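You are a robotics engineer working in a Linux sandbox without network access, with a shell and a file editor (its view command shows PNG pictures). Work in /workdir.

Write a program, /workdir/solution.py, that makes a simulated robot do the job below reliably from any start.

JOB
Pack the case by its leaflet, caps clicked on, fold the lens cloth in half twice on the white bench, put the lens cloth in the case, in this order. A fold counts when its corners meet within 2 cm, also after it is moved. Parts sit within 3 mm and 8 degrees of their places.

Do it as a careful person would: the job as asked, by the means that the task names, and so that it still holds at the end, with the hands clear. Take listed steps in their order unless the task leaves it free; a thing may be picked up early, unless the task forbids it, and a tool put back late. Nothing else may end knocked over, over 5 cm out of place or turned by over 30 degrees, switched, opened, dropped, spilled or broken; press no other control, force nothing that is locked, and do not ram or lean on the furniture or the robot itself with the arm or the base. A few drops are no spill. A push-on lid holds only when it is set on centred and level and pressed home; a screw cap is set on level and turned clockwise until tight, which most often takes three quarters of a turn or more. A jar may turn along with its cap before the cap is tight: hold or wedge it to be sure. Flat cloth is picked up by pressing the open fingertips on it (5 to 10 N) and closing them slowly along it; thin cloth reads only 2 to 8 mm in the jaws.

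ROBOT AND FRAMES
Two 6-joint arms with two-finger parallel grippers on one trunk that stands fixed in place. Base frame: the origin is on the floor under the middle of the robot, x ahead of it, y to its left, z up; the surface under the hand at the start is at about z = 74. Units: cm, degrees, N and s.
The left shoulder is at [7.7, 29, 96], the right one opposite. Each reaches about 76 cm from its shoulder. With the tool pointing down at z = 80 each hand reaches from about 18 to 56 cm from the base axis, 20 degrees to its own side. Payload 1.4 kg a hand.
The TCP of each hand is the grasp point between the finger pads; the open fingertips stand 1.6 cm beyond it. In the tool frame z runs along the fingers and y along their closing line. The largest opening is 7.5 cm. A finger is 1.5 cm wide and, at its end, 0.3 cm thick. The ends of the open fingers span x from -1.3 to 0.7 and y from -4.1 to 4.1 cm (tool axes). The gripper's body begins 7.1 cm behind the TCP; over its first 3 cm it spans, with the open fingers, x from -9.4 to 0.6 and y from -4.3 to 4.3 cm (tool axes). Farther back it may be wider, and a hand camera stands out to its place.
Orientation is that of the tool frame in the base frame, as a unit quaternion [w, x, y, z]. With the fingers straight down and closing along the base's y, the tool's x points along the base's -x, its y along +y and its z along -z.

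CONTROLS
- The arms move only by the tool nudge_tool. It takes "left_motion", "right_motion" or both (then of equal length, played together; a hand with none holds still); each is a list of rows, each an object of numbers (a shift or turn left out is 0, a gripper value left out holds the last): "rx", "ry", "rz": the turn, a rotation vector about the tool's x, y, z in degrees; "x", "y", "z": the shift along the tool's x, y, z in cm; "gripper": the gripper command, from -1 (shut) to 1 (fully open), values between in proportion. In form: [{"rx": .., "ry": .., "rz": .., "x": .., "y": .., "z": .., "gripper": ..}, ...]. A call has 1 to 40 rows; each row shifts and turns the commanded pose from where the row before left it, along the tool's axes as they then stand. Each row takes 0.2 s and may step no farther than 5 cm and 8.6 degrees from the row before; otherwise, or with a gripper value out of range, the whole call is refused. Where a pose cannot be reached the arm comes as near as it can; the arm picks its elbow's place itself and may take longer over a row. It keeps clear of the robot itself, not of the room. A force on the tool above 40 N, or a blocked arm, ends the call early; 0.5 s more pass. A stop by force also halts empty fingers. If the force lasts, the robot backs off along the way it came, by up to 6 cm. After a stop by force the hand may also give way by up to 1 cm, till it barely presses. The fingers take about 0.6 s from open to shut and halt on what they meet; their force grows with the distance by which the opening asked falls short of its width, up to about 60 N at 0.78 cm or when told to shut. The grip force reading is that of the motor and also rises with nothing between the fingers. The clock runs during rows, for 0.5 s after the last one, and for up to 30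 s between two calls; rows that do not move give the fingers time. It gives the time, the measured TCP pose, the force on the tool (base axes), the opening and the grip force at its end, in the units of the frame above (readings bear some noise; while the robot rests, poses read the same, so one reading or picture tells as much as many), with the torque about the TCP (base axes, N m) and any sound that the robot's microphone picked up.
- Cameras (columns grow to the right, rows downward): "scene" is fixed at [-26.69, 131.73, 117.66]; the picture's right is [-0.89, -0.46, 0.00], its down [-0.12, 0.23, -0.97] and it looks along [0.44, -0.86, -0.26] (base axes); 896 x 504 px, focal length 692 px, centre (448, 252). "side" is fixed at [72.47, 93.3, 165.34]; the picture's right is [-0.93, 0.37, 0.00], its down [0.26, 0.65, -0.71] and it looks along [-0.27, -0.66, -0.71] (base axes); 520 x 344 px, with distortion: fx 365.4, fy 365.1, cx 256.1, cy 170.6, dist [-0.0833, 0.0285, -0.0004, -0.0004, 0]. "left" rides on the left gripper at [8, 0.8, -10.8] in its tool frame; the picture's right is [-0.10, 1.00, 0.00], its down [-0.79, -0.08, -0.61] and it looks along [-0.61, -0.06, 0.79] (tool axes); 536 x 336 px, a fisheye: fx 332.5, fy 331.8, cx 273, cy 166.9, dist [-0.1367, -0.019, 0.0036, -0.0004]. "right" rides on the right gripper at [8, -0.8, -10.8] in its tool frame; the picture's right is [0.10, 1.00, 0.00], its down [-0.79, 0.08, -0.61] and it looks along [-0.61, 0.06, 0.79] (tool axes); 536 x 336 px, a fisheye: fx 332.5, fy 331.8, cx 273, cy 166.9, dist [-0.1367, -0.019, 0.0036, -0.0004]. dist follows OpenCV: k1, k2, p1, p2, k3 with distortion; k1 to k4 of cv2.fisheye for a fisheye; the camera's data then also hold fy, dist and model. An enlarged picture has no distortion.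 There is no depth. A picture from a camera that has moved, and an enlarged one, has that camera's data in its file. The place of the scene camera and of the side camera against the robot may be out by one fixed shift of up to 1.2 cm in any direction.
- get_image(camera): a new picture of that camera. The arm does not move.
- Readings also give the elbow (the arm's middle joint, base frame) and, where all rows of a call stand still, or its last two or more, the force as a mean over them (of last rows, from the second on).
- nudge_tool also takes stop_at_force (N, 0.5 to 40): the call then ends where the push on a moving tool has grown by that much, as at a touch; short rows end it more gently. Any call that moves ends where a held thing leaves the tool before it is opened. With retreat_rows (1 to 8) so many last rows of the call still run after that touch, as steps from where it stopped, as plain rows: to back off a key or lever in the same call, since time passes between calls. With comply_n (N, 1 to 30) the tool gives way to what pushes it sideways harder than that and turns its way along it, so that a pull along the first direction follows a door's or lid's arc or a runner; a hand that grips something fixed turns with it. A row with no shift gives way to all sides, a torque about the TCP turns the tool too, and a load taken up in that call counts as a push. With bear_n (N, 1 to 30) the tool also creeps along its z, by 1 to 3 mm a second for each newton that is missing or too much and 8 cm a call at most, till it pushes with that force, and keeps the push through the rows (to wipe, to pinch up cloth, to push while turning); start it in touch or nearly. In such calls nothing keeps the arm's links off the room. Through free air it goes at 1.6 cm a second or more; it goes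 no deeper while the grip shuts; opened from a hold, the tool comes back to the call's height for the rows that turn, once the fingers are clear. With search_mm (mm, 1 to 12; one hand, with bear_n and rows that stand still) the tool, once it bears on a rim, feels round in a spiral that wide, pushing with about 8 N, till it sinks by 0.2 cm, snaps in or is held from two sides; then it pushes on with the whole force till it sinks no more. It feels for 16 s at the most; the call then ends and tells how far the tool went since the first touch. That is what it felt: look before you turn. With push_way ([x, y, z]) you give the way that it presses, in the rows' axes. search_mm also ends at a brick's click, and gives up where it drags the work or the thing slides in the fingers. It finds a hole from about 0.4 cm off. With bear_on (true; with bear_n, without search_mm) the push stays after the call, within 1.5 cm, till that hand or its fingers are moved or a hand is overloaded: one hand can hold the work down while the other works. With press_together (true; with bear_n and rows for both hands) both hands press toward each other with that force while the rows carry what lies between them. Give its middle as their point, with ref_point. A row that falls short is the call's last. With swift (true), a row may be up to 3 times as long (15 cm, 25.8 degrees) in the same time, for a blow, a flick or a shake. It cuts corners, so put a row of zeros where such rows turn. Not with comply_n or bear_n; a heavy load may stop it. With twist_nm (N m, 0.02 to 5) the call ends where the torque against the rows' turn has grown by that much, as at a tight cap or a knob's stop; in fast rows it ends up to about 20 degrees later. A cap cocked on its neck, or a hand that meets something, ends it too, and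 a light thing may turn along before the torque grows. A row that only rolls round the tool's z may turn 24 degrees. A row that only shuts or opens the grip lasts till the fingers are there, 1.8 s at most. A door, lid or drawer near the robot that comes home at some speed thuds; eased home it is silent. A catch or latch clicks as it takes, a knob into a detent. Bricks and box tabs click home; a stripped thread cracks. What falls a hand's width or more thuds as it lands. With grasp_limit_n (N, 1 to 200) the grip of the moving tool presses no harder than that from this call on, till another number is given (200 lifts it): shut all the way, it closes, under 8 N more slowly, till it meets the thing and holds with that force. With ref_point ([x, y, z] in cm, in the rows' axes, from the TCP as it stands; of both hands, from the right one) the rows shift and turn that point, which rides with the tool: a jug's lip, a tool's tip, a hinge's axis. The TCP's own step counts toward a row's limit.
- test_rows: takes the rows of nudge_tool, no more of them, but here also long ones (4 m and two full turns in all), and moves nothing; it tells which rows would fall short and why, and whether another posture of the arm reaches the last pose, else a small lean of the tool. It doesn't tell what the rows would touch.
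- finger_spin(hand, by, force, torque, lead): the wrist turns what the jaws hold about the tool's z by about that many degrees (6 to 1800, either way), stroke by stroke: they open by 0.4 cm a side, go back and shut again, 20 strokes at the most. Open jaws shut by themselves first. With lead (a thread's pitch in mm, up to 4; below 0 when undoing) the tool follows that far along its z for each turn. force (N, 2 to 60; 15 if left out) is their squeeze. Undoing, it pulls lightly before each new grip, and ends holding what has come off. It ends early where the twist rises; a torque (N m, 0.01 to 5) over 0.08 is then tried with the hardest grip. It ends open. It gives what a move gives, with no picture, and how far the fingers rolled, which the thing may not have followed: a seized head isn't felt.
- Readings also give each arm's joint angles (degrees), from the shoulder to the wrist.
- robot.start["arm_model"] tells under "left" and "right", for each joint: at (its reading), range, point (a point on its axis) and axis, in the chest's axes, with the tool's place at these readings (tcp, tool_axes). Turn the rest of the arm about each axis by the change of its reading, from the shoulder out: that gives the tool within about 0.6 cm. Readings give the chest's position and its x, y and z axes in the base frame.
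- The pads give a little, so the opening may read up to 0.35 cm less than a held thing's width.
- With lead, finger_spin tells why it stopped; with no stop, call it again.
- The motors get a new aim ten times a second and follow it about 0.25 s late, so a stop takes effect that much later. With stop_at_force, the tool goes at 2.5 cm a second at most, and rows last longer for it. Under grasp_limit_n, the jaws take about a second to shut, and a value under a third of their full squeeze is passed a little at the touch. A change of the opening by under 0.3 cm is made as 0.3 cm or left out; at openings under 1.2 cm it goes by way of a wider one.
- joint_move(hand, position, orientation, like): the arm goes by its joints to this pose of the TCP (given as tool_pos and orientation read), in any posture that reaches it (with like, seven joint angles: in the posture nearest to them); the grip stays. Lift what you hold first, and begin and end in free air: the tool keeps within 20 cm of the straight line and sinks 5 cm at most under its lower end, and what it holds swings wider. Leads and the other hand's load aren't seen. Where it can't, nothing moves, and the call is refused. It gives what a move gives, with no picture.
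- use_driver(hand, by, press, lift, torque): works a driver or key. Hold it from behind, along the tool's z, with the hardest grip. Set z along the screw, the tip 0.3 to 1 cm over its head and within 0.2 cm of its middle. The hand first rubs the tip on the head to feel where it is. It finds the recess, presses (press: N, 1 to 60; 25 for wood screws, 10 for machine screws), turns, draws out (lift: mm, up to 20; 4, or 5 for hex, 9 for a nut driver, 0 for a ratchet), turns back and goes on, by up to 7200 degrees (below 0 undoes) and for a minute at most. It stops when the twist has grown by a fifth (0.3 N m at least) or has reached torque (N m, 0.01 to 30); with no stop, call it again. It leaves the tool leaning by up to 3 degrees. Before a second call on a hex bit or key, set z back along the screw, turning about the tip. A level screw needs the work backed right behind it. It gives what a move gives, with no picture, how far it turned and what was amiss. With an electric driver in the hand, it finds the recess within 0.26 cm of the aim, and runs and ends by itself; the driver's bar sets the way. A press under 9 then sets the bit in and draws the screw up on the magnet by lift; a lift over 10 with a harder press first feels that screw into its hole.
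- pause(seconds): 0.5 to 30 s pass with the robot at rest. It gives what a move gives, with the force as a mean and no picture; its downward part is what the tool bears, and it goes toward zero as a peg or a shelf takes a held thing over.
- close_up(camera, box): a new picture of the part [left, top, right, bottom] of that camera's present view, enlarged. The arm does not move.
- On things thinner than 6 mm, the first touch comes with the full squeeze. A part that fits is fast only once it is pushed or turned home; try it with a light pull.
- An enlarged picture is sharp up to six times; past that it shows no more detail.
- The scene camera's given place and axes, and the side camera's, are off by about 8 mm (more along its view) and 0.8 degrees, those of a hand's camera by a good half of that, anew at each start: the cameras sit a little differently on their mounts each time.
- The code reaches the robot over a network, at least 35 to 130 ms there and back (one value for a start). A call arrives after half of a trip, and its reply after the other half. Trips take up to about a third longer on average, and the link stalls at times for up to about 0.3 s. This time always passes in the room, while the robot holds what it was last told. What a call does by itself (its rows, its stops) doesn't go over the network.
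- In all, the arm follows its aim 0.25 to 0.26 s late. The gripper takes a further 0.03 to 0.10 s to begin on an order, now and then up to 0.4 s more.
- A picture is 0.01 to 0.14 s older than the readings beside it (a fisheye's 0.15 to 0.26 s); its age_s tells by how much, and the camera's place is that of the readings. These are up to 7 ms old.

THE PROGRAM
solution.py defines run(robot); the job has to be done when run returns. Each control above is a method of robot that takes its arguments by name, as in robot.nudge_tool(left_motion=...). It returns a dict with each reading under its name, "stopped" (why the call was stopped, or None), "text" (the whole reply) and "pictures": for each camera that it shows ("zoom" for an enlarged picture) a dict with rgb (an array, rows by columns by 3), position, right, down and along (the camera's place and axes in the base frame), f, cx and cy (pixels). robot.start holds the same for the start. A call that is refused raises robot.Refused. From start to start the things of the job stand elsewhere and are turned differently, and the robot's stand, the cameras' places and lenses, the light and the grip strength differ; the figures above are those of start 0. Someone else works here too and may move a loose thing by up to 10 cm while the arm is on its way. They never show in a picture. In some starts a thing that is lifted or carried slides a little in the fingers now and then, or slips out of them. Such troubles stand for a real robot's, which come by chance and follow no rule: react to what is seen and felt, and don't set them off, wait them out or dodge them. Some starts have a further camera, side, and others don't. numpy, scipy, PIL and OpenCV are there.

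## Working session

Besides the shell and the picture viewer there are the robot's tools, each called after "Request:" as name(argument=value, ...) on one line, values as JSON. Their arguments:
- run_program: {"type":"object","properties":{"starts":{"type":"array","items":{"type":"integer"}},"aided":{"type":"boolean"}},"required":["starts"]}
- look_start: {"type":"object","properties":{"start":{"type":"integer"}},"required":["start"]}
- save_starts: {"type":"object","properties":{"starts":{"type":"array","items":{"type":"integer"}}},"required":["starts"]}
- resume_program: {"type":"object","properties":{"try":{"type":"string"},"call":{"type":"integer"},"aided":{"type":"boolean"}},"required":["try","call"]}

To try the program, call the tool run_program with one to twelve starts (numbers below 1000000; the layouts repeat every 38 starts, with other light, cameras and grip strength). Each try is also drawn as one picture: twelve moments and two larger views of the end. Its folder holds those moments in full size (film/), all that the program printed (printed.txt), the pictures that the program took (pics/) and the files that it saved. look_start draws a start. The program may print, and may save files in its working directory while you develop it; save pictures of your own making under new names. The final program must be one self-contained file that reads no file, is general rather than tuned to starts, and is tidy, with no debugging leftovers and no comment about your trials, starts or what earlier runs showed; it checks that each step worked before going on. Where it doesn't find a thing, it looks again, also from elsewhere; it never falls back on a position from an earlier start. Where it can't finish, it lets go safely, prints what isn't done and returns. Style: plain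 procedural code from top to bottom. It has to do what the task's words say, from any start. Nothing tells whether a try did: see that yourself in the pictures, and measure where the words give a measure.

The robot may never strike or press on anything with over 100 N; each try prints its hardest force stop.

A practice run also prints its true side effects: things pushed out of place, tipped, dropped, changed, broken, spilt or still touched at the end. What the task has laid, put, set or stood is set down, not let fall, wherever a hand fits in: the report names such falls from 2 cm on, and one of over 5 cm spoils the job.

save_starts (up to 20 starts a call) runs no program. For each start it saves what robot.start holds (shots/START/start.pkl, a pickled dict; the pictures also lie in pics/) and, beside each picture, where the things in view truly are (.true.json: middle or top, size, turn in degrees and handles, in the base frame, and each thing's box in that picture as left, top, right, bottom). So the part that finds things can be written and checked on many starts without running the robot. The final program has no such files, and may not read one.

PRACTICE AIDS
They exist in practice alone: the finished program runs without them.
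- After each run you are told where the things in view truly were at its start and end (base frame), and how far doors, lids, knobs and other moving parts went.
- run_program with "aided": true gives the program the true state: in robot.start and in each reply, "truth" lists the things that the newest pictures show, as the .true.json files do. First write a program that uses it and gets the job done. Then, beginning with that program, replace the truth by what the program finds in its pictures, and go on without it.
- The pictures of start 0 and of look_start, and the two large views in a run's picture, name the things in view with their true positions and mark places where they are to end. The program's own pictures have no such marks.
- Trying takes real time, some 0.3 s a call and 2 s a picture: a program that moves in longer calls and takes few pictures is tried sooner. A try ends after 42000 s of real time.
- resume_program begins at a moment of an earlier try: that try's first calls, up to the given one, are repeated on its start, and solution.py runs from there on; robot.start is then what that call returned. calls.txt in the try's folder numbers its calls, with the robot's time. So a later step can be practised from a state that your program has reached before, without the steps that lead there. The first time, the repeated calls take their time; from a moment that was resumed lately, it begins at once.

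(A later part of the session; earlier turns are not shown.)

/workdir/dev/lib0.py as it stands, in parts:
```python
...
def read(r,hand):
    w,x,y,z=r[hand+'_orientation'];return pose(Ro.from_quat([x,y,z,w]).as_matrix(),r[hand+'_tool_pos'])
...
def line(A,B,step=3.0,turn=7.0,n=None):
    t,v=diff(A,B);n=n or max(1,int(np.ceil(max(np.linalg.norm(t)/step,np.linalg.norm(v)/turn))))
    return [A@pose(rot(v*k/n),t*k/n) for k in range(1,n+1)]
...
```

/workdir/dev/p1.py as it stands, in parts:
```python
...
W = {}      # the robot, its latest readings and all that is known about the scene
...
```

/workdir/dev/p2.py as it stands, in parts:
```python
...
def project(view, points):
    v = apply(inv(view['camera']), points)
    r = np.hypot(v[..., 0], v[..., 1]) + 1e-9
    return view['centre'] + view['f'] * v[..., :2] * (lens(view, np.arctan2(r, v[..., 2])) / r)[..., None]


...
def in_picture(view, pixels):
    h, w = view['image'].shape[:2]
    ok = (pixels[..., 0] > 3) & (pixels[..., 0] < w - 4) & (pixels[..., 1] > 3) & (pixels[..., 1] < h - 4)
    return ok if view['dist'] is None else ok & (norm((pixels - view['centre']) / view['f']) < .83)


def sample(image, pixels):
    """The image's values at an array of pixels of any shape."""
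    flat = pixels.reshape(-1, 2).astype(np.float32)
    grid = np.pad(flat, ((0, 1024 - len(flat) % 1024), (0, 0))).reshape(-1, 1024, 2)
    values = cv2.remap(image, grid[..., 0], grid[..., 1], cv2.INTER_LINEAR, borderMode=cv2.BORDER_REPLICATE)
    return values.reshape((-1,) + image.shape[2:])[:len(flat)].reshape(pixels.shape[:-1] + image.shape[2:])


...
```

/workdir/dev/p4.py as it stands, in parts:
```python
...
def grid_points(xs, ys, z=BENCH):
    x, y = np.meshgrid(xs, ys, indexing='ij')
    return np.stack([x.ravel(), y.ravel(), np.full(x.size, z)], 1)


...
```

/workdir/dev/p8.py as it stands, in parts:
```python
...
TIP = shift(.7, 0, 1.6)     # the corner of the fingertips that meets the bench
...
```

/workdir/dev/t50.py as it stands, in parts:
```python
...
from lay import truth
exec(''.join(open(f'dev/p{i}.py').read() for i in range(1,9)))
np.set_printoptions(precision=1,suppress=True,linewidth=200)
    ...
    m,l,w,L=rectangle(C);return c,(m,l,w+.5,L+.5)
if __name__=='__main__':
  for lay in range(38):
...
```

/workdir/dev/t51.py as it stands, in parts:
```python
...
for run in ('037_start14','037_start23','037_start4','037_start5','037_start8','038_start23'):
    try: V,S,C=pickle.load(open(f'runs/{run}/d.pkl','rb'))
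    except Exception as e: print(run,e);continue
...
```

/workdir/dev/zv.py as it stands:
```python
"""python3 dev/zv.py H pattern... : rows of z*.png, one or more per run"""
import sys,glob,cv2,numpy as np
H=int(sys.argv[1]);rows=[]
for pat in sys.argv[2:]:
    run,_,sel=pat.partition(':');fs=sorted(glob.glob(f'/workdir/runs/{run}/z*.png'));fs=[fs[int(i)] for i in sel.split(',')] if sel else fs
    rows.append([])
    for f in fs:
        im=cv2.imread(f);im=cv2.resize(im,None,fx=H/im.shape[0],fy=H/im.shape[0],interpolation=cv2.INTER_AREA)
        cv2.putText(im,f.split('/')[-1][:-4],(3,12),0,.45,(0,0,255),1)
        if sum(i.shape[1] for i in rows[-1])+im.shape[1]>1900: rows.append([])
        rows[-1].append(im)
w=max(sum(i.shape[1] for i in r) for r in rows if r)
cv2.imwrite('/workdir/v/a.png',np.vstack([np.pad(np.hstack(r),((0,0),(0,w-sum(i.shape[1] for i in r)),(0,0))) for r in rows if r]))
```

Request:
run_program(starts=[4,3,9,11,7], aided=true)

```text
start 4: the program ran to its end; ended at 271 s after 252 calls; force stops 0; side effects: ck cleaner is still touched; picture: runs/044_start4/film.png
truly, at the start (base frame, cm): polish tin middle [31.2, -34.3, 75.6], turned -82.0 degrees; eye loupe middle [37.9, -22.4, 75.8], turned -93.0 degrees; lens brush middle [37.7, -28.2, 77.8], turned 51.0 degrees; dust blower middle [34.0, -43.2, 78.6], turned 106.0 degrees; swab tube middle [38.0, -8.8, 77.5], turned -84.0 degrees; lens cleaner middle [29.7, -26.4, 78.1], turned -116.0 degrees; cleaner cap middle [36.3, -3.0, 75.3], turned 171.0 degrees; swab cap middle [28.4, -4.0, 74.7], turned -64.0 degrees; polish cap middle [29.4, -19.3, 74.6], turned -78.0 degrees; lens cloth middle [47.6, 25.7, 74.0], its own corners [[33.2, 40.5, 74.1], [32.8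, 12.4, 74.1], [61.1, 11.4, 74.1], [61.6, 39.5, 74.1]], 100% lying open; white bench top [59.0, -1.5, 74.0], turned -90.0 degrees; case top [53.0, -25.9, 74.5], turned -90.0 degrees; blue case middle [53.0, -19.5, 75.2], turned -90.0 degrees
truly, at the end (base frame, cm): polish tin middle [46.7, -6.8, 76.1], turned 6.0 degrees; eye loupe middle [46.7, -13.1, 76.3], turned -83.0 degrees; lens brush middle [52.9, -6.9, 78.3], turned 82.0 degrees; dust blower middle [52.9, -12.7, 79.2], turned 159.0 degrees; swab tube middle [38.0, -8.8, 77.5], turned -84.0 degrees; lens cleaner middle [57.4, -15.4, 80.5], turned -148.0 degrees; cleaner cap middle [36.3, -3.0, 75.3], turned 171.0 degrees; swab cap middle [28.4, -4.0, 74.7], turned -64.0 degrees; polish cap middle [29.4, -19.3, 74.6], turned -78.0 degrees; lens cloth middle [47.6, 25.7, 74.0], its own corners [[33.2, 40.5, 74.1], [32.8, 12.4, 74.1], [61.1, 11.4, 74.1], [61.6, 39.5, 74.1]], 100% lying open; white bench top [59.0, -1.5, 74.0], turned -90.0 degrees; case top [53.0, -25.9, 74.5], turned -90.0 degrees; blue case middle [53.0, -19.5, 75.2], turned -90.0 degrees; leaflet middle [78.7, -11.6, 87.3], turned -82.0 degrees
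FAILED e %s is not seen in the fingers' % name)
<run_path>.Trouble: the cleaner is not seen in the fingers

start 3: the program ran to its end; ended at 819 s after 710 calls; force stops 0; side effects: none; picture: runs/044_start3/film.png
truly, at the start (base frame, cm): polish tin middle [36.9, -25.2, 75.6], turned 74.0 degrees; eye loupe middle [28.5, -16.0, 75.8], turned 165.0 degrees; lens brush middle [30.0, -2.8, 77.8], turned -88.0 degrees; dust blower middle [41.2, -35.3, 78.6], turned -59.0 degrees; swab tube middle [30.7, -26.0, 77.5], turned 82.0 degrees; lens cleaner middle [38.5, -1.5, 78.1], turned 165.0 degrees; cleaner cap middle [30.7, 6.8, 75.3], turned -12.0 degrees; swab cap middle [35.6, -8.3, 74.7], turned -61.0 degrees; polish cap middle [35.6, -15.6, 74.6], turned 8.0 degrees; lens cloth middle [47.3, 30.1, 74.0], its own corners [[30.4, 42.0, 74.1], [35.3, 14.3, 74.1], [63.3, 18.6, 74.1], [58.5, 46.3, 74.1]], 100% lying open; white bench top [59.0, 3.5, 74.0], turned -90.0 degrees; case top [53.0, -20.9, 74.5], turned -90.0 degrees; blue case middle [53.0, -14.5, 75.2], turned -90.0 degrees; leaflet middle [76.4, -11.3, 87.3], turned -90.0 degrees
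truly, at the end (base frame, cm): polish tin middle [46.9, -1.8, 76.1], turned 96.0 degrees; eye loupe middle [46.8, -8.1, 76.3], turned -166.0 degrees; lens brush middle [53.1, -1.9, 78.3], turned -109.0 degrees; dust blower middle [53.1, -8.1, 79.1], turned -30.0 degrees; swab tube middle [59.2, -1.9, 77.9], turned 41.0 degrees; lens cleaner middle [59.2, -8.0, 78.6], turned 144.0 degrees; cleaner cap middle [59.2, -8.0, 82.0], turned -52.0 degrees; swab cap middle [59.2, -1.9, 81.2], turned -71.0 degrees; polish cap middle [46.9, -1.8, 77.5], turned 17.0 degrees; lens cloth middle [53.3, -20.5, 75.9], its own corners [[48.1, -29.1, 74.6], [49.4, -28.0, 74.6], [47.8, -27.6, 74.6], [47.5, -27.6, 74.6]], 19% lying open; white bench top [59.0, 3.5, 74.0], turned -90.0 degrees; case top [53.0, -20.9, 74.5], turned -90.0 degrees

start 9: the program ran to its end; ended at 710 s after 603 calls; force stops 0; side effects: none; picture: runs/044_start9/film.png
truly, at the start (base frame, cm): polish tin middle [53.3, -41.5, 75.6], turned -95.0 degrees; eye loupe middle [44.3, -42.1, 75.8], turned -132.0 degrees; lens brush middle [38.7, -37.8, 77.8], turned -90.0 degrees; dust blower middle [41.2, -32.2, 78.6], turned -104.0 degrees; swab tube middle [43.7, -1.0, 77.5], turned 175.0 degrees; lens cleaner middle [43.8, -10.0, 78.1], turned -67.0 degrees; cleaner cap middle [37.1, -3.0, 75.3], turned 165.0 degrees; swab cap middle [37.5, -13.6, 74.7], turned -15.0 degrees; polish cap middle [40.8, -20.0, 74.6], turned -3.0 degrees; lens cloth middle [46.6, 22.4, 74.0], its own corners [[30.4, 35.2, 74.1], [33.7, 7.2, 74.1], [61.9, 10.1, 74.1], [58.6, 38.0, 74.1]], 100% lying open; white bench top [64.0, -1.5, 74.0], turned -90.0 degrees; case top [58.0, -25.9, 74.5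], turned -90.0 degrees; blue case middle [58.0, -19.5, 75.2], turned -90.0 degrees
truly, at the end (base frame, cm): polish tin middle [51.8, -6.9, 76.1], turned -59.0 degrees; eye loupe middle [51.8, -13.2, 76.3], turned -62.0 degrees; lens brush middle [58.0, -6.9, 78.3], turned -60.0 degrees; dust blower middle [58.0, -13.1, 79.1], turned -114.0 degrees; swab tube middle [64.1, -6.9, 77.9], turned 156.0 degrees; lens cleaner middle [64.3, -13.2, 78.6], turned -88.0 degrees; cleaner cap middle [64.3, -13.2, 82.0], turned 145.0 degrees; swab cap middle [64.1, -6.9, 81.2], turned -24.0 degrees; polish cap middle [51.8, -6.9, 77.5], turned -3.0 degrees; lens cloth middle [57.0, -24.9, 75.3], its own corners [[51.0, -34.5, 74.6], [52.8, -30.8, 74.6], [50.4, -30.9, 74.6], [51.0, -33.0, 74.6]], 26% lying open; white bench top [64.0, -1.5, 74.0], turned -90.0 degrees; case top [58.0, -25.9, 74.5], turned -90.0 degrees

start 11: the program ran to its end; ended at 362 s after 340 calls; force stops 0; side effects: none; picture: runs/044_start11/film.png
truly, at the start (base frame, cm): polish tin middle [38.0, -22.0, 75.6], turned -149.0 degrees; eye loupe middle [39.4, -46.9, 75.8], turned -65.0 degrees; lens brush middle [28.4, -19.5, 77.8], turned 173.0 degrees; dust blower middle [30.0, -39.6, 78.6], turned -156.0 degrees; swab tube middle [38.0, -32.6, 77.5], turned -173.0 degrees; lens cleaner middle [34.2, -14.1, 78.1], turned 105.0 degrees; cleaner cap middle [33.0, -5.1, 75.3], turned 153.0 degrees; swab cap middle [38.8, -6.2, 74.7], turned -56.0 degrees; polish cap middle [29.2, -28.3, 74.6], turned 79.0 degrees; lens cloth middle [51.2, 20.3, 74.0], its own corners [[39.4, 37.3, 74.1], [34.4, 9.7, 74.1], [62.2, 4.1, 74.1], [67.3, 31.7, 74.1]], 100% lying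 open; white bench top [59.0, -6.5, 74.0], turned -90.0 degrees; case top [53.0, -30.9, 74.5], turned -90.0 degrees; blue case middle [53.0, -24.5, 75.2], turned -90.0 degrees
truly, at the end (base frame, cm): polish tin middle [46.8, -11.9, 76.1], turned -129.0 degrees; eye loupe middle [46.8, -18.1, 76.3], turned 17.0 degrees; lens brush middle [53.0, -12.0, 78.3], turned 164.0 degrees; dust blower middle [52.8, -18.1, 79.2], turned -125.0 degrees; swab tube middle [59.1, -11.9, 77.9], turned -158.0 degrees; lens cleaner middle [58.1, -18.4, 79.2], turned 97.0 degrees; cleaner cap middle [55.3, -19.1, 80.9], turned 111.0 degrees; swab cap middle [59.1, -11.9, 81.2], turned -56.0 degrees; polish cap middle [46.8, -11.9, 77.5], turned 38.0 degrees; lens cloth middle [51.2, 20.3, 74.0], its own corners [[39.4, 37.3, 74.1], [34.4, 9.7, 74.1], [62.2, 4.1, 74.1], [67.3, 31.7, 74.1]], 100% lying open; white bench top [59.0, -6.5, 74.0], turned -90.0 degrees; case top [53.0, -30.9, 74.5], turned -90.0 degrees; blue case middle [53.0, -24.5, 75.2], turned -90.0 degrees; leaflet middle [78.4, -24.5, 87.3], turned -92.0 degrees; spot lens middle [37.5, 76.5, 74.5], turned -90.0 degrees; lamp hood middle [47.5, 73.0, 76.8], turned -90.0 degrees
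FAILED is no free way for the %s hand' % hand)
<run_path>.Trouble: there is no free way for the right hand

start 7: the program ran to its end; ended at 558 s after 513 calls; force stops 0; side effects: ck cloth is still touched; picture: runs/044_start7/film.png
truly, at the start (base frame, cm): polish tin middle [43.4, -37.6, 75.6], turned 42.0 degrees; eye loupe middle [34.4, -46.5, 75.8], turned 152.0 degrees; lens brush middle [44.0, -51.9, 77.8], turned -9.0 degrees; dust blower middle [35.2, -36.9, 78.6], turned -162.0 degrees; swab tube middle [35.6, -5.1, 77.5], turned -11.0 degrees; lens cleaner middle [41.9, -13.5, 78.1], turned -81.0 degrees; cleaner cap middle [32.6, -11.4, 75.3], turned 15.0 degrees; swab cap middle [36.3, -22.3, 74.7], turned -86.0 degrees; polish cap middle [42.9, -28.5, 74.6], turned -90.0 degrees; lens cloth middle [51.3, 12.5, 74.0], its own corners [[39.1, 29.1, 74.1], [34.8, 1.3, 74.1], [62.7, -3.5, 74.1], [67.0, 24.3, 74.1]], 100% lying open; white bench top [64.0, -11.5, 74.0], turned -90.0 degrees; case top [58.0, -35.9, 74.5], turned -90.0 degrees; blue case middle [58.0, -29.5, 75.2], turned -90.0 degrees
truly, at the end (base frame, cm): polish tin middle [51.7, -16.9, 76.1], turned 102.0 degrees; eye loupe middle [51.8, -23.1, 76.3], turned -128.0 degrees; lens brush middle [57.9, -17.0, 78.3], turned 30.0 degrees; dust blower middle [58.0, -23.1, 79.1], turned -143.0 degrees; swab tube middle [64.2, -17.0, 77.9], turned -41.0 degrees; lens cleaner middle [64.2, -23.1, 78.6], turned -102.0 degrees; cleaner cap middle [64.2, -23.1, 82.0], turned -13.0 degrees; swab cap middle [64.2, -17.0, 81.2], turned -96.0 degrees; polish cap middle [51.7, -16.9, 77.5], turned -90.0 degrees; lens cloth middle [48.1, 2.6, 74.4], its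 own corners [[57.7, 13.6, 74.2], [34.3, 3.9, 74.1], [33.5, 3.3, 74.1], [58.1, 13.4, 74.1]], 46% lying open; white bench top [64.0, -11.5, 74.0], turned -90.0 degrees; case top [58.0, -35.9, 74.5], turned -90.0 degrees; blue case middle [58.0, -29.5, 75.2], turned -90.0 degrees; leaflet middle [81.1, -26.7, 87.3], turned -88.0 degrees
FAILED aise Trouble('the hands did not get the cloth')
<run_path>.Trouble: the hands did not get the cloth
```

```bash
cd /workdir; for s in 3 9 7; do echo == $s; sed -n '/PACKED/,$p' runs/044_start$s/log.txt | grep -v -e '   fit' -e settle -e ^cost | cut -c1-150; done; python3 dev/zv.py 200 044_start3 044_start9 044_start7
```

```text
== 3
PACKED call 559
flat [[24.9, 38.0, 74.1], [27.0, 9.9, 74.1], [55.3, 11.6, 74.1], [53.3, 39.6, 74.1]] open 1.0 top 74.1 gaps [28.4 28.2 28.4 28.1]
fold [45.37  7.05] 10 1 [ 0. 25.  0.] [ 0. 15.  0.]
pinched      u [ 11.1  13.5 -11.1 -13.5] v [ 15.3 -12.8 -15.3  12.8] z [0.1 0.1 0.1 0.1] max [24.7 24.8] w 0.18 0.18 598
step15       u [-1.6  1.8  1.6 -1.9] v [ 14.1 -13.9 -14.   13.8] z [3.  2.  1.7 3.8] max [0.9 0.4] w 0.18 0.17 599
rel          u [-14.   14.2  13.9 -14.2] v [ 0.5  0.6  0.4 -1.5] z [0.1 0.2 0.1 0.1] max [2.  0.3] w 3.58 3.58 606
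strip rect [44.54 12.6 ] [98.95 14.13 28.52] 2
STRIP call 611 (array([44.54, 12.6 ]), 98.94538307189941, 14.125475883483887, 28.515426635742188)
fold [29.67 12.  ] 90 -1 [ 0. 25.  0.] [ 0. 25.  0.]
pinched      u [ 12.3 -12.5 -12.3  12.4] v [ 2.5 -1.9 -1.7  1.2] z [0.1 0.1 0.1 0.1] max [1.3 0.3] w 0.34 0.15 625
step15       u [ 1.  -0.6 -0.1 -0.2] v [ 0.9 -0.4 -0.5 -0. ] z [3.5 3.6 3.  3.4] max 2.1 w 0.34 0.15 628
rel          u [ 0.3 -0.9  0.2  0.3] v [ 1.2 -0.3 -0.6 -0.2] z [0.1 0.1 0.1 0.1] max 1.9 w 3.33 3.56 635
packet rect [34.99 11.89] [91.12 14.51 13.81] 2
PACKET call 640 (array([34.99, 11.89]), 181.12330269813538, 13.806074142456055, 14.506919860839844)
drag right [29.79  6.47] 226.12330269813538 [46.12 25.  ] 25 65
nipped -133  u [-0.9  0.7  0.2  0. ] v [-0.6 -0.5  0.6  0.5] z [0.1 0.1 0.1 0.2] max 1.6 w 7.5 0.32 648
dragged  -99 u [-0.9  0.8  0.2 -0. ] v [-0.6 -0.5  0.6  0.5] z [0.1 0.1 0.1 0.2] max 1.7 w 7.5 0.31 651
dragged  -95 u [-0.9  0.6  0.2  0. ] v [-0.6 -0.6  0.7  0.6] z [0.1 0.1 0.1 0.1] max 1.7 w 7.5 0.31 652
dragged  -94 u [-0.9  0.7  0.2  0. ] v [-0.6 -0.7  0.7  0.6] z [0.2 0.1 0.1 0.2] max 1.7 w 7.5 0.31 653
dragged  -96 u [-0.9  0.7  0.2  0. ] v [-0.6 -0.7  0.7  0.6] z [0.1 0.1 0.1 0.2] max 1.7 w 7.5 0.31 654
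left  -97    u [-1.   0.8  0.2  0. ] v [-0.5 -0.6  0.6  0.6] z [0.1 0.1 0.1 0.1] max 1.7 w 7.5 4.51 657
drag right [ 34.   -34.15] 270.0 [-90.  15.] 42 42
nipped  -98  u [-0.9  0.7  0.2  0. ] v [-0.5 -0.7  0.7  0.5] z [0.2 0.1 0.1 0.2] max 1.7 w 7.5 0.22 670
dragged  -95 u [-0.9  0.6  0.2  0. ] v [-0.5 -0.7  0.7  0.6] z [0.1 0.1 0.1 0.1] max 1.6 w 7.5 0.22 673
dragged  -87 u [-0.9  0.6  0.3 -0. ] v [-0.5 -0.7  0.6  0.6] z [0.1 0.1 0.1 0.2] max 1.6 w 7.5 0.22 674
dragged  -45 u [-1.   0.7  0.3  0. ] v [-0.6 -0.6  0.7  0.5] z [0.1 0.1 0.1 0.2] max 1.8 w 7.5 0.24 675
dragged    6 u [-1.   0.7  0.3 -0. ] v [-0.7 -0.6  0.7  0.5] z [0.1 0.1 0.1 0.2] max 1.9 w 7.5 0.22 676
dragged   46 u [-0.8  0.7  0.2 -0.1] v [-0.8 -0.6  0.7  0.6] z [0.1 0.1 0.1 0.2] max 1.8 w 7.5 0.22 677
dragged   49 u [-0.8  0.7  0.2 -0.1] v [-0.8 -0.5  0.7  0.6] z [0.1 0.1 0.1 0.2] max 1.9 w 7.5 0.22 678
dragged   51 u [-0.8  0.7  0.1 -0.1] v [-0.5 -1.   0.6  0.9] z [0.6 0.6 0.6 0.6] max 2.1 w 7.5 0.22 679
left   51    u [-0.9  0.8  0.1 -0.1] v [-0.6 -0.9  0.6  0.8] z [0.6 0.6 0.6 0.6] max 1.9 w 7.5 4.52 682
bay rect [ 53.04 -21.47] [101.31  12.98  13.91] 2
end [[48.1, -29.1, 74.6], [49.4, -28.0, 74.6], [47.8, -27.6, 74.6], [47.5, -27.6, 74.6]] open 0.19 top 79.5 gaps [1.6 1.7 1.6 0.3]
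== 9
PACKED call 461
flat [[30.4, 35.2, 74.1], [33.7, 7.2, 74.1], [61.9, 10.1, 74.1], [58.6, 38.0, 74.1]] open 1.0 top 74.2 gaps [28.3 28.2 28.3 28.1]
fold [46.1   3.17] 10 1 [-12.  35.   0.] [ 0. 15.  0.]
pinched      u [ 11.7  12.7 -11.5 -13. ] v [ 14.7 -13.5 -14.6  13.5] z [0.1 0.1 0.1 0.1] max [24.7 24.2] w 0.17 0.17 485
step15       u [-0.2  1.3 -0.6 -0.6] v [ 14.  -14.  -14.1  14.1] z [2.7 3.  2.7 3.3] max [0.7 1.9] w 0.17 0.17 486
rel          u [-13.9  14.2  13.9 -14.2] v [ 0.3  0.3  0.5 -1.1] z [0.1 0.1 0.1 0.1] max [1.4 0.4] w 3.58 3.33 493
strip rect [45.32  8.26] [98.43 14.15 28.34] 2
STRIP call 498 (array([45.32,  8.26]), 98.42696952819824, 14.145707130432129, 28.342607498168945)
fold [34.46  8.  ] 90 -1 [ 0. 25.  0.] [ 0. 25.  0.]
pinched      u [ 12.4 -12.4 -12.2  12.2] v [ 2.5 -2.4 -2.   1.8] z [0.1 0.1 0.1 0.1] max [0.7 0.4] w 0.2 0.17 514
step15       u [ 1.4 -1.3 -1.3  1.2] v [ 1.2 -1.  -1.   0.7] z [4.1 3.8 3.2 3.7] max 3.6 w 0.2 0.15 517
rel          u [ 1.2 -1.2 -1.1  1. ] v [ 1.4 -0.9 -1.2  0.5] z [0.5 0.1 0.  0.7] max 3.5 w 3.6 3.55 524
packet rect [39.7   7.54] [92.39 15.41 14.23] 3
PACKET call 531 (array([39.7 ,  7.54]), 182.3859441280365, 14.226804733276367, 15.413275718688965)
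drag right [34.29  1.67] 227.3859441280365 [47.39 25.  ] 22 64
nipped -135  u [-2.2  1.6  1.6 -1. ] v [ 0.2 -0.4 -0.2  0.4] z [0.1 0.1 0.1 0.1] max 3.8 w 7.5 0.75 540
dragged  -96 u [-2.2  1.6  1.6 -1. ] v [ 0.3 -0.5 -0.3  0.5] z [0.1 0.1 0.1 0. ] max 3.9 w 7.5 0.75 543
dragged  -95 u [-2.3  1.6  1.6 -1. ] v [ 0.2 -0.4 -0.2  0.4] z [0.1 0.1 0.1 0.1] max 3.9 w 7.5 0.75 544
dragged  -97 u [-2.3  1.6  1.6 -1. ] v [ 0.2 -0.4 -0.2  0.3] z [0.1 0.1 0.1 0.1] max 4.0 w 7.5 0.75 545
dragged  -98 u [-2.3  1.6  1.6 -1. ] v [ 0.2 -0.4 -0.2  0.4] z [0.1 0.1 0.1 0.1] max 4.0 w 7.5 0.75 546
left -101    u [-2.3  1.6  1.7 -1. ] v [ 0.  -0.3 -0.1  0.3] z [0.1 0.1 0.1 0.1] max 4.0 w 7.5 4.55 549
drag right [ 37.89 -34.13] 264.80556869506836 [-95.19  15.  ] 44 44
nipped  -98  u [-2.2  1.6  1.7 -1. ] v [ 0.  -0.3 -0.1  0.3] z [0.1 0.1 0.1 0.1] max 3.9 w 7.5 0.17 561
dragged -102 u [-2.3  1.6  1.7 -1. ] v [-0.1 -0.2 -0.   0.3] z [0.1 0.1 0.  0.1] max 4.0 w 7.5 0.17 564
dragged -101 u [-2.3  1.7  1.7 -1. ] v [-0.  -0.2 -0.1  0.2] z [0.1 0.1 0.  0.1] max 4.0 w 7.5 0.17 565
dragged  -63 u [-2.3  1.7  1.8 -1.1] v [ 0.1 -0.3 -0.2  0.4] z [0.1 0.1 0.1 0.1] max 4.1 w 7.5 0.17 566
dragged  -11 u [-2.3  1.6  1.8 -1. ] v [ 0.3 -0.5 -0.3  0.5] z [0.1 0.1 0.1 0.1] max 4.1 w 7.5 0.17 567
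dragged   35 u [-2.4  1.6  1.7 -1. ] v [ 0.2 -0.5 -0.3  0.6] z [0.1 0.1 0.1 0.1] max 4.1 w 7.5 0.2 568
dragged   46 u [-2.3  1.6  1.8 -1. ] v [ 0.2 -0.5 -0.2  0.6] z [0.1 0.  0.1 0.1] max 4.1 w 7.5 0.2 569
dragged   43 u [-1.8  2.1  0.4 -0.7] v [-1.2 -0.1  1.6 -0.3] z [0.6 0.6 0.6 0.6] max 4.1 w 7.5 0.2 570
dragged   47 u [-1.9  2.2  0.4 -0.7] v [-1.3 -0.   1.6 -0.2] z [0.6 0.5 0.6 0.6] max 4.2 w 7.5 0.2 571
left   48    u [-1.8  2.1  0.4 -0.7] v [-1.2 -0.1  1.6 -0.2] z [0.6 0.6 0.6 0.6] max 4.1 w 7.5 4.5 574
bay rect [ 57.09 -24.99] [93.18 16.36 15.07] 2
end [[51.0, -34.5, 74.6], [52.8, -30.8, 74.6], [50.4, -30.9, 74.6], [51.0, -33.0, 74.6]] open 0.26 top 79.1 gaps [1.5 4.1 2.4 2.2]
== 7
PACKED call 460
flat [[39.1, 29.1, 74.1], [34.8, 1.3, 74.1], [62.7, -3.5, 74.1], [67.0, 24.3, 74.1]] open 1.0 top 74.2 gaps [28.3 28.1 28.3 28.1]
fold [49.23 -0.76] 20 1 [ 0. 25.  0.] [ 0. 15.  0.]
pinched      u [  4.   17.7  -4.2 -17.5] v [ 18.4  -6.1 -18.6   6.3] z [0.1 0.1 0.1 0.1] max [24.6 25.2] w 0.19 0.17 481
step15       u [-7.   7.5  7.2 -7.8] v [ 12.3 -11.8 -12.1  11.5] z [3.  2.6 2.4 4. ] max [1.6 0.5] w 0.19 0.17 482
rel          u [-14.1  14.   14.1 -14. ] v [-0.2  0.8  0.7 -1.4] z [0.1 0.2 0.1 0.1] max [1.2 0.1] w 3.57 3.57 489
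strip rect [48.02  4.43] [107.06  14.7   28.09] 2
STRIP call 494 (array([48.02,  4.43]), 107.06285858154297, 14.701082229614258, 28.089580535888672)
fold [34.78 -2.  ] 90 -1 [ 0. 25.  0.] [ 0. 25.  0.]
Traceback (most recent call last):
  File "solution.py", line 1773, in run
    Q=packet(fold(Q,dict(left=.6,right=1.2),*plan_packet(Q),-1),'packet');dump();log('PACKET call',len(CALLS),Q)
             ~~~~^^^^^^^^^^^^^^^^^^^^^^^^^^^^^^^^^^^^^^^^^^^^^^
  File "solution.py", line 1561, in fold
    raise Trouble('the hands did not get the cloth')
<run_path>.Trouble: the hands did not get the cloth
```

View /workdir/v/a.png

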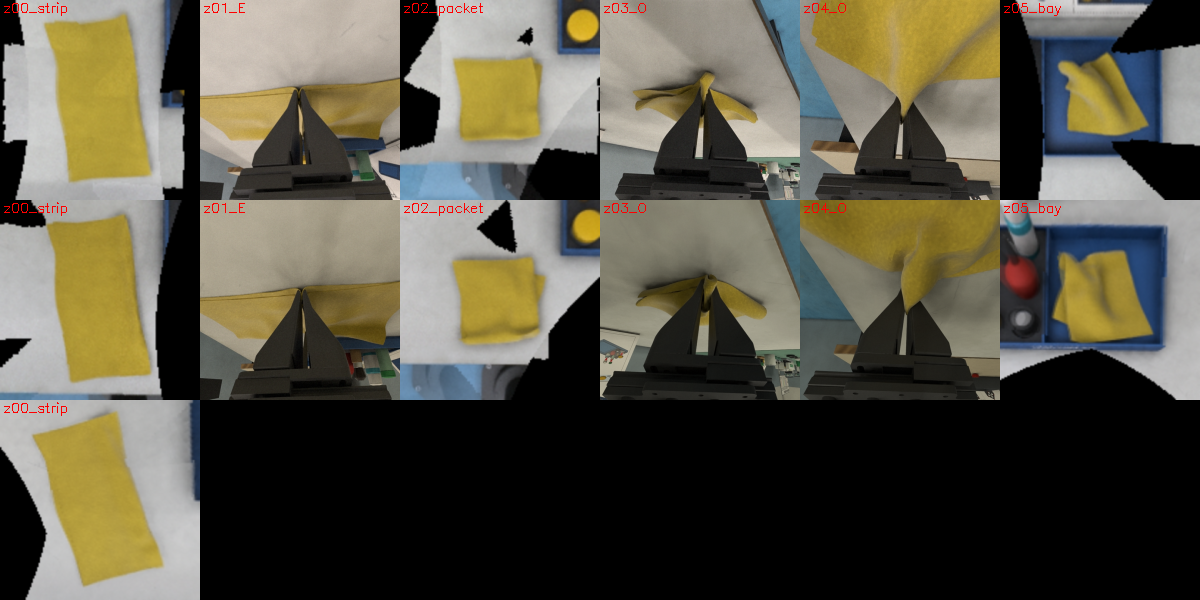

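```bash
cd /workdir; ls runs/044_start9 runs/044_start9/pics | head -40; ls runs/044_start9/pics | wc -l; grep -n -B2 -A12 "STRIP" runs/044_start9/log.txt | cut -c1-140; sed -n '495,520p' runs/044_start9/calls.txt | tr '\n' ';'; ls dev
```

```text
runs/044_start9:
calls.txt
d.pkl
film
film.png
log.txt
pics
printed.txt
solution.py
z00_strip.png
z01_E.png
z02_packet.png
z03_O.png
z04_O.png
z05_bay.png

runs/044_start9/pics:
000_left.json
000_left.png
000_right.json
000_right.png
000_scene.json
000_scene.png
000_side.json
000_side.png
006_right.json
006_right.png
008_right.json
008_right.png
010_right.json
010_right.png
013_right.json
013_right.png
015_right.json
015_right.png
018_right.json
018_right.png
020_right.json
020_right.png
023_right.json
440
288-rel          u [-13.9  14.2  13.9 -14.2] v [ 0.3  0.3  0.5 -1.1] z [0.1 0.1 0.1 0.1] max [1.4 0.4] w 3.58 3.33 493
289-strip rect [45.32  8.26] [98.43 14.15 28.34] 2
290:STRIP call 498 (array([45.32,  8.26]), 98.42696952819824, 14.145707130432129, 28.342607498168945)
291-cost lay down the twice folded cloth 2.0
292-fold [34.46  8.  ] 90 -1 [ 0. 25.  0.] [ 0. 25.  0.]
293-   settle True 2 [-0.08  0.08 -0.08 -0.1   0.12  0.91]
294-   settle True 0 [ 0.03  0.1  -0.01 -0.38 -0.07 -0.06]
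295-pinched      u [ 12.4 -12.4 -12.2  12.2] v [ 2.5 -2.4 -2.   1.8] z [0.1 0.1 0.1 0.1] max [0.7 0.4] w 0.2 0.17 514
296-step15       u [ 1.4 -1.3 -1.3  1.2] v [ 1.2 -1.  -1.   0.7] z [4.1 3.8 3.2 3.7] max 3.6 w 0.2 0.15 517
297-rel          u [ 1.2 -1.2 -1.1  1. ] v [ 1.4 -0.9 -1.2  0.5] z [0.5 0.1 0.  0.7] max 3.5 w 3.6 3.55 524
298-packet rect [39.7   7.54] [92.39 15.41 14.23] 3
299-PACKET call 531 (array([39.7 ,  7.54]), 182.3859441280365, 14.226804733276367, 15.413275718688965)
300-cost bring the cloth to the case 0.1
301-drag right [34.29  1.67] 227.3859441280365 [47.39 25.  ] 22 64
302-   settle True 1 [-0.12  0.07 -0.13 -0.19  0.12  0.42]
495 509.3 s nudge_tool;496 511.1 s nudge_tool;497 511.1 s get_image;498 516.8 s nudge_tool;499 521.4 s nudge_tool;500 521.4 s get_image;501 523.2 s nudge_tool;502 523.2 s get_image;503 528.4 s nudge_tool;504 534.8 s nudge_tool;505 534.8 s get_image;506 540.9 s nudge_tool;507 541.2 s get_image;508 542.8 s nudge_tool;509 543.5 s nudge_tool;510 544.3 s nudge_tool;511 545.5 s nudge_tool;512 546.8 s nudge_tool;513 548.4 s nudge_tool;514 549.6 s nudge_tool;515 551.0 s nudge_tool;516 554.5 s nudge_tool;517 555.9 s nudge_tool;518 557.3 s nudge_tool;519 557.3 s get_image;520 557.4 s get_image;c0.py
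cal.pkl
cx.py
dbg.py
e1.py
e2.py
e3.py
e4.py
e5.py
ed.py
g1.py
g2.py
k1.py
last.sh
lay.py
lib0.py
log.txt
mk.sh
mock.py
mont.py
off.py
p1.py
p2.py
p3.py
p4.py
p5.py
p6.py
p7.py
p8.py
p8_old.py
p8_v2.py
p8_v3.py
r1.py
r2.py
rx.py
sight.pkl
sight2.pkl
summ.py
sv.py
t1.py
t10.py
t11.py
t12.py
t13.py
t14.py
t15.py
t16.py
t17.py
t18.py
t19.py
t2.py
t20.py
t21.py
t22.py
t23.py
t24.py
t25.py
t26.py
t27.py
t28.py
t29.py
t3.py
t30.py
t31.py
t32.py
t33.py
t34.py
t35.py
t36.py
t4.py
t40.py
t41.py
t42.py
t5.py
t50.py
t51.py
t52.py
t6.py
t7.py
t8.py
t9.py
vis0.py
x1.py
x10.py
x11.py
x12.py
x13.py
x14.py
x15.py
x16.py
x17.py
x18.py
x19.py
x2.py
x20.py
x21.py
x22.py
x3.py
x4.py
x5.py
x6.py
x7.py
x8.py
x9.py
y0.py
y1.py
y2.py
zv.py
```

```bash
cd /workdir; cat > dev/tv.py <<'EOF'
"""rectified views: python3 dev/tv.py run cx,cy half n0:n1 [z]"""
import sys,os,pickle;os.chdir('/workdir')
exec(''.join(open(f'dev/p{i}.py').read() for i in range(1,9)))
np.set_printoptions(precision=2,suppress=True,linewidth=200)
def load(run):
    VS,S,C=pickle.load(open(f'runs/{run}/d.pkl','rb'));W.update(S)
    for v in VS: v['image']=cv2.imdecode(v['image'],1).astype(np.float32)/np.float32(v['white'])
    return VS,C
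def rect_view(v,c,half,z=74.2,s=10):
    xs=c[0]+np.arange(half[0],-half[0],-1/s);ys=c[1]+np.arange(half[1],-half[1],-1/s);P=grid_points(xs,ys,z);px=project(v,P)
    im=(sample(v['image'],px)*in_picture(v,px)[:,None]).reshape(len(xs),len(ys),3);im=np.ascontiguousarray((im[...,::-1]*200).clip(0,255).astype(np.uint8))
    def at(p): return (int((c[1]+half[1]-p[1])*s),int((c[0]+half[0]-p[0])*s))
    for k in range(-40,80,5):
        cv2.line(im,at((k,c[1]+half[1])),at((k,c[1]+half[1]-.6)),(0,0,255));cv2.line(im,at((c[0]+half[0],k)),at((c[0]+half[0]-.6,k)),(0,0,255))
    cv2.drawMarker(im,at((v['tool']@TIP)[:2,3]),(255,0,0),0,10);cv2.putText(im,f"{v['hand']} {v['n']}",(4,22),0,.45,(0,0,255))
    return im
if __name__=='__main__':
    ims=[]
    for a in sys.argv[1:]:
        run,c,ns=a.split(':');VS,C=load(run);c=np.array(eval(c));n0,n1=eval(ns)
        for v in VS:
            if n0<=v['n']<=n1 and v['dist'] is not None: ims.append(rect_view(v,c,(18,12)));print(v['n'],v['hand'],v['camera'][:3,3],(v['tool']@TIP)[:3,3])
    cv2.imwrite('v/a.png',np.hstack(ims))
EOF
python3 dev/tv.py 044_start9:45,8:494,516 044_start3:44.5,12.5:607,627
```

```text
495 left [ 44.45   3.89 104.85] [45.46  6.81 90.64]
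497 left [ 48.1    3.38 103.16] [48.98  9.91 90.2 ]
500 right [47.95 -9.1  89.32] [46.42  2.1  81.26]
502 left [43.45 26.81 88.85] [44.38 14.7  80.78]
514 left [43.63 27.07 81.84] [44.45 15.   73.81]
608 left [ 44.16   8.2  105.21] [44.81 10.88 90.56]
610 left [ 38.37  18.67 105.27] [37.91 16.03 90.61]
613 right [47.69 -5.61 89.15] [45.36  6.47 80.95]
615 left [42.3  31.15 89.42] [43.8  19.06 80.84]
625 left [42.35 31.5  82.18] [43.64 19.32 73.69]
```

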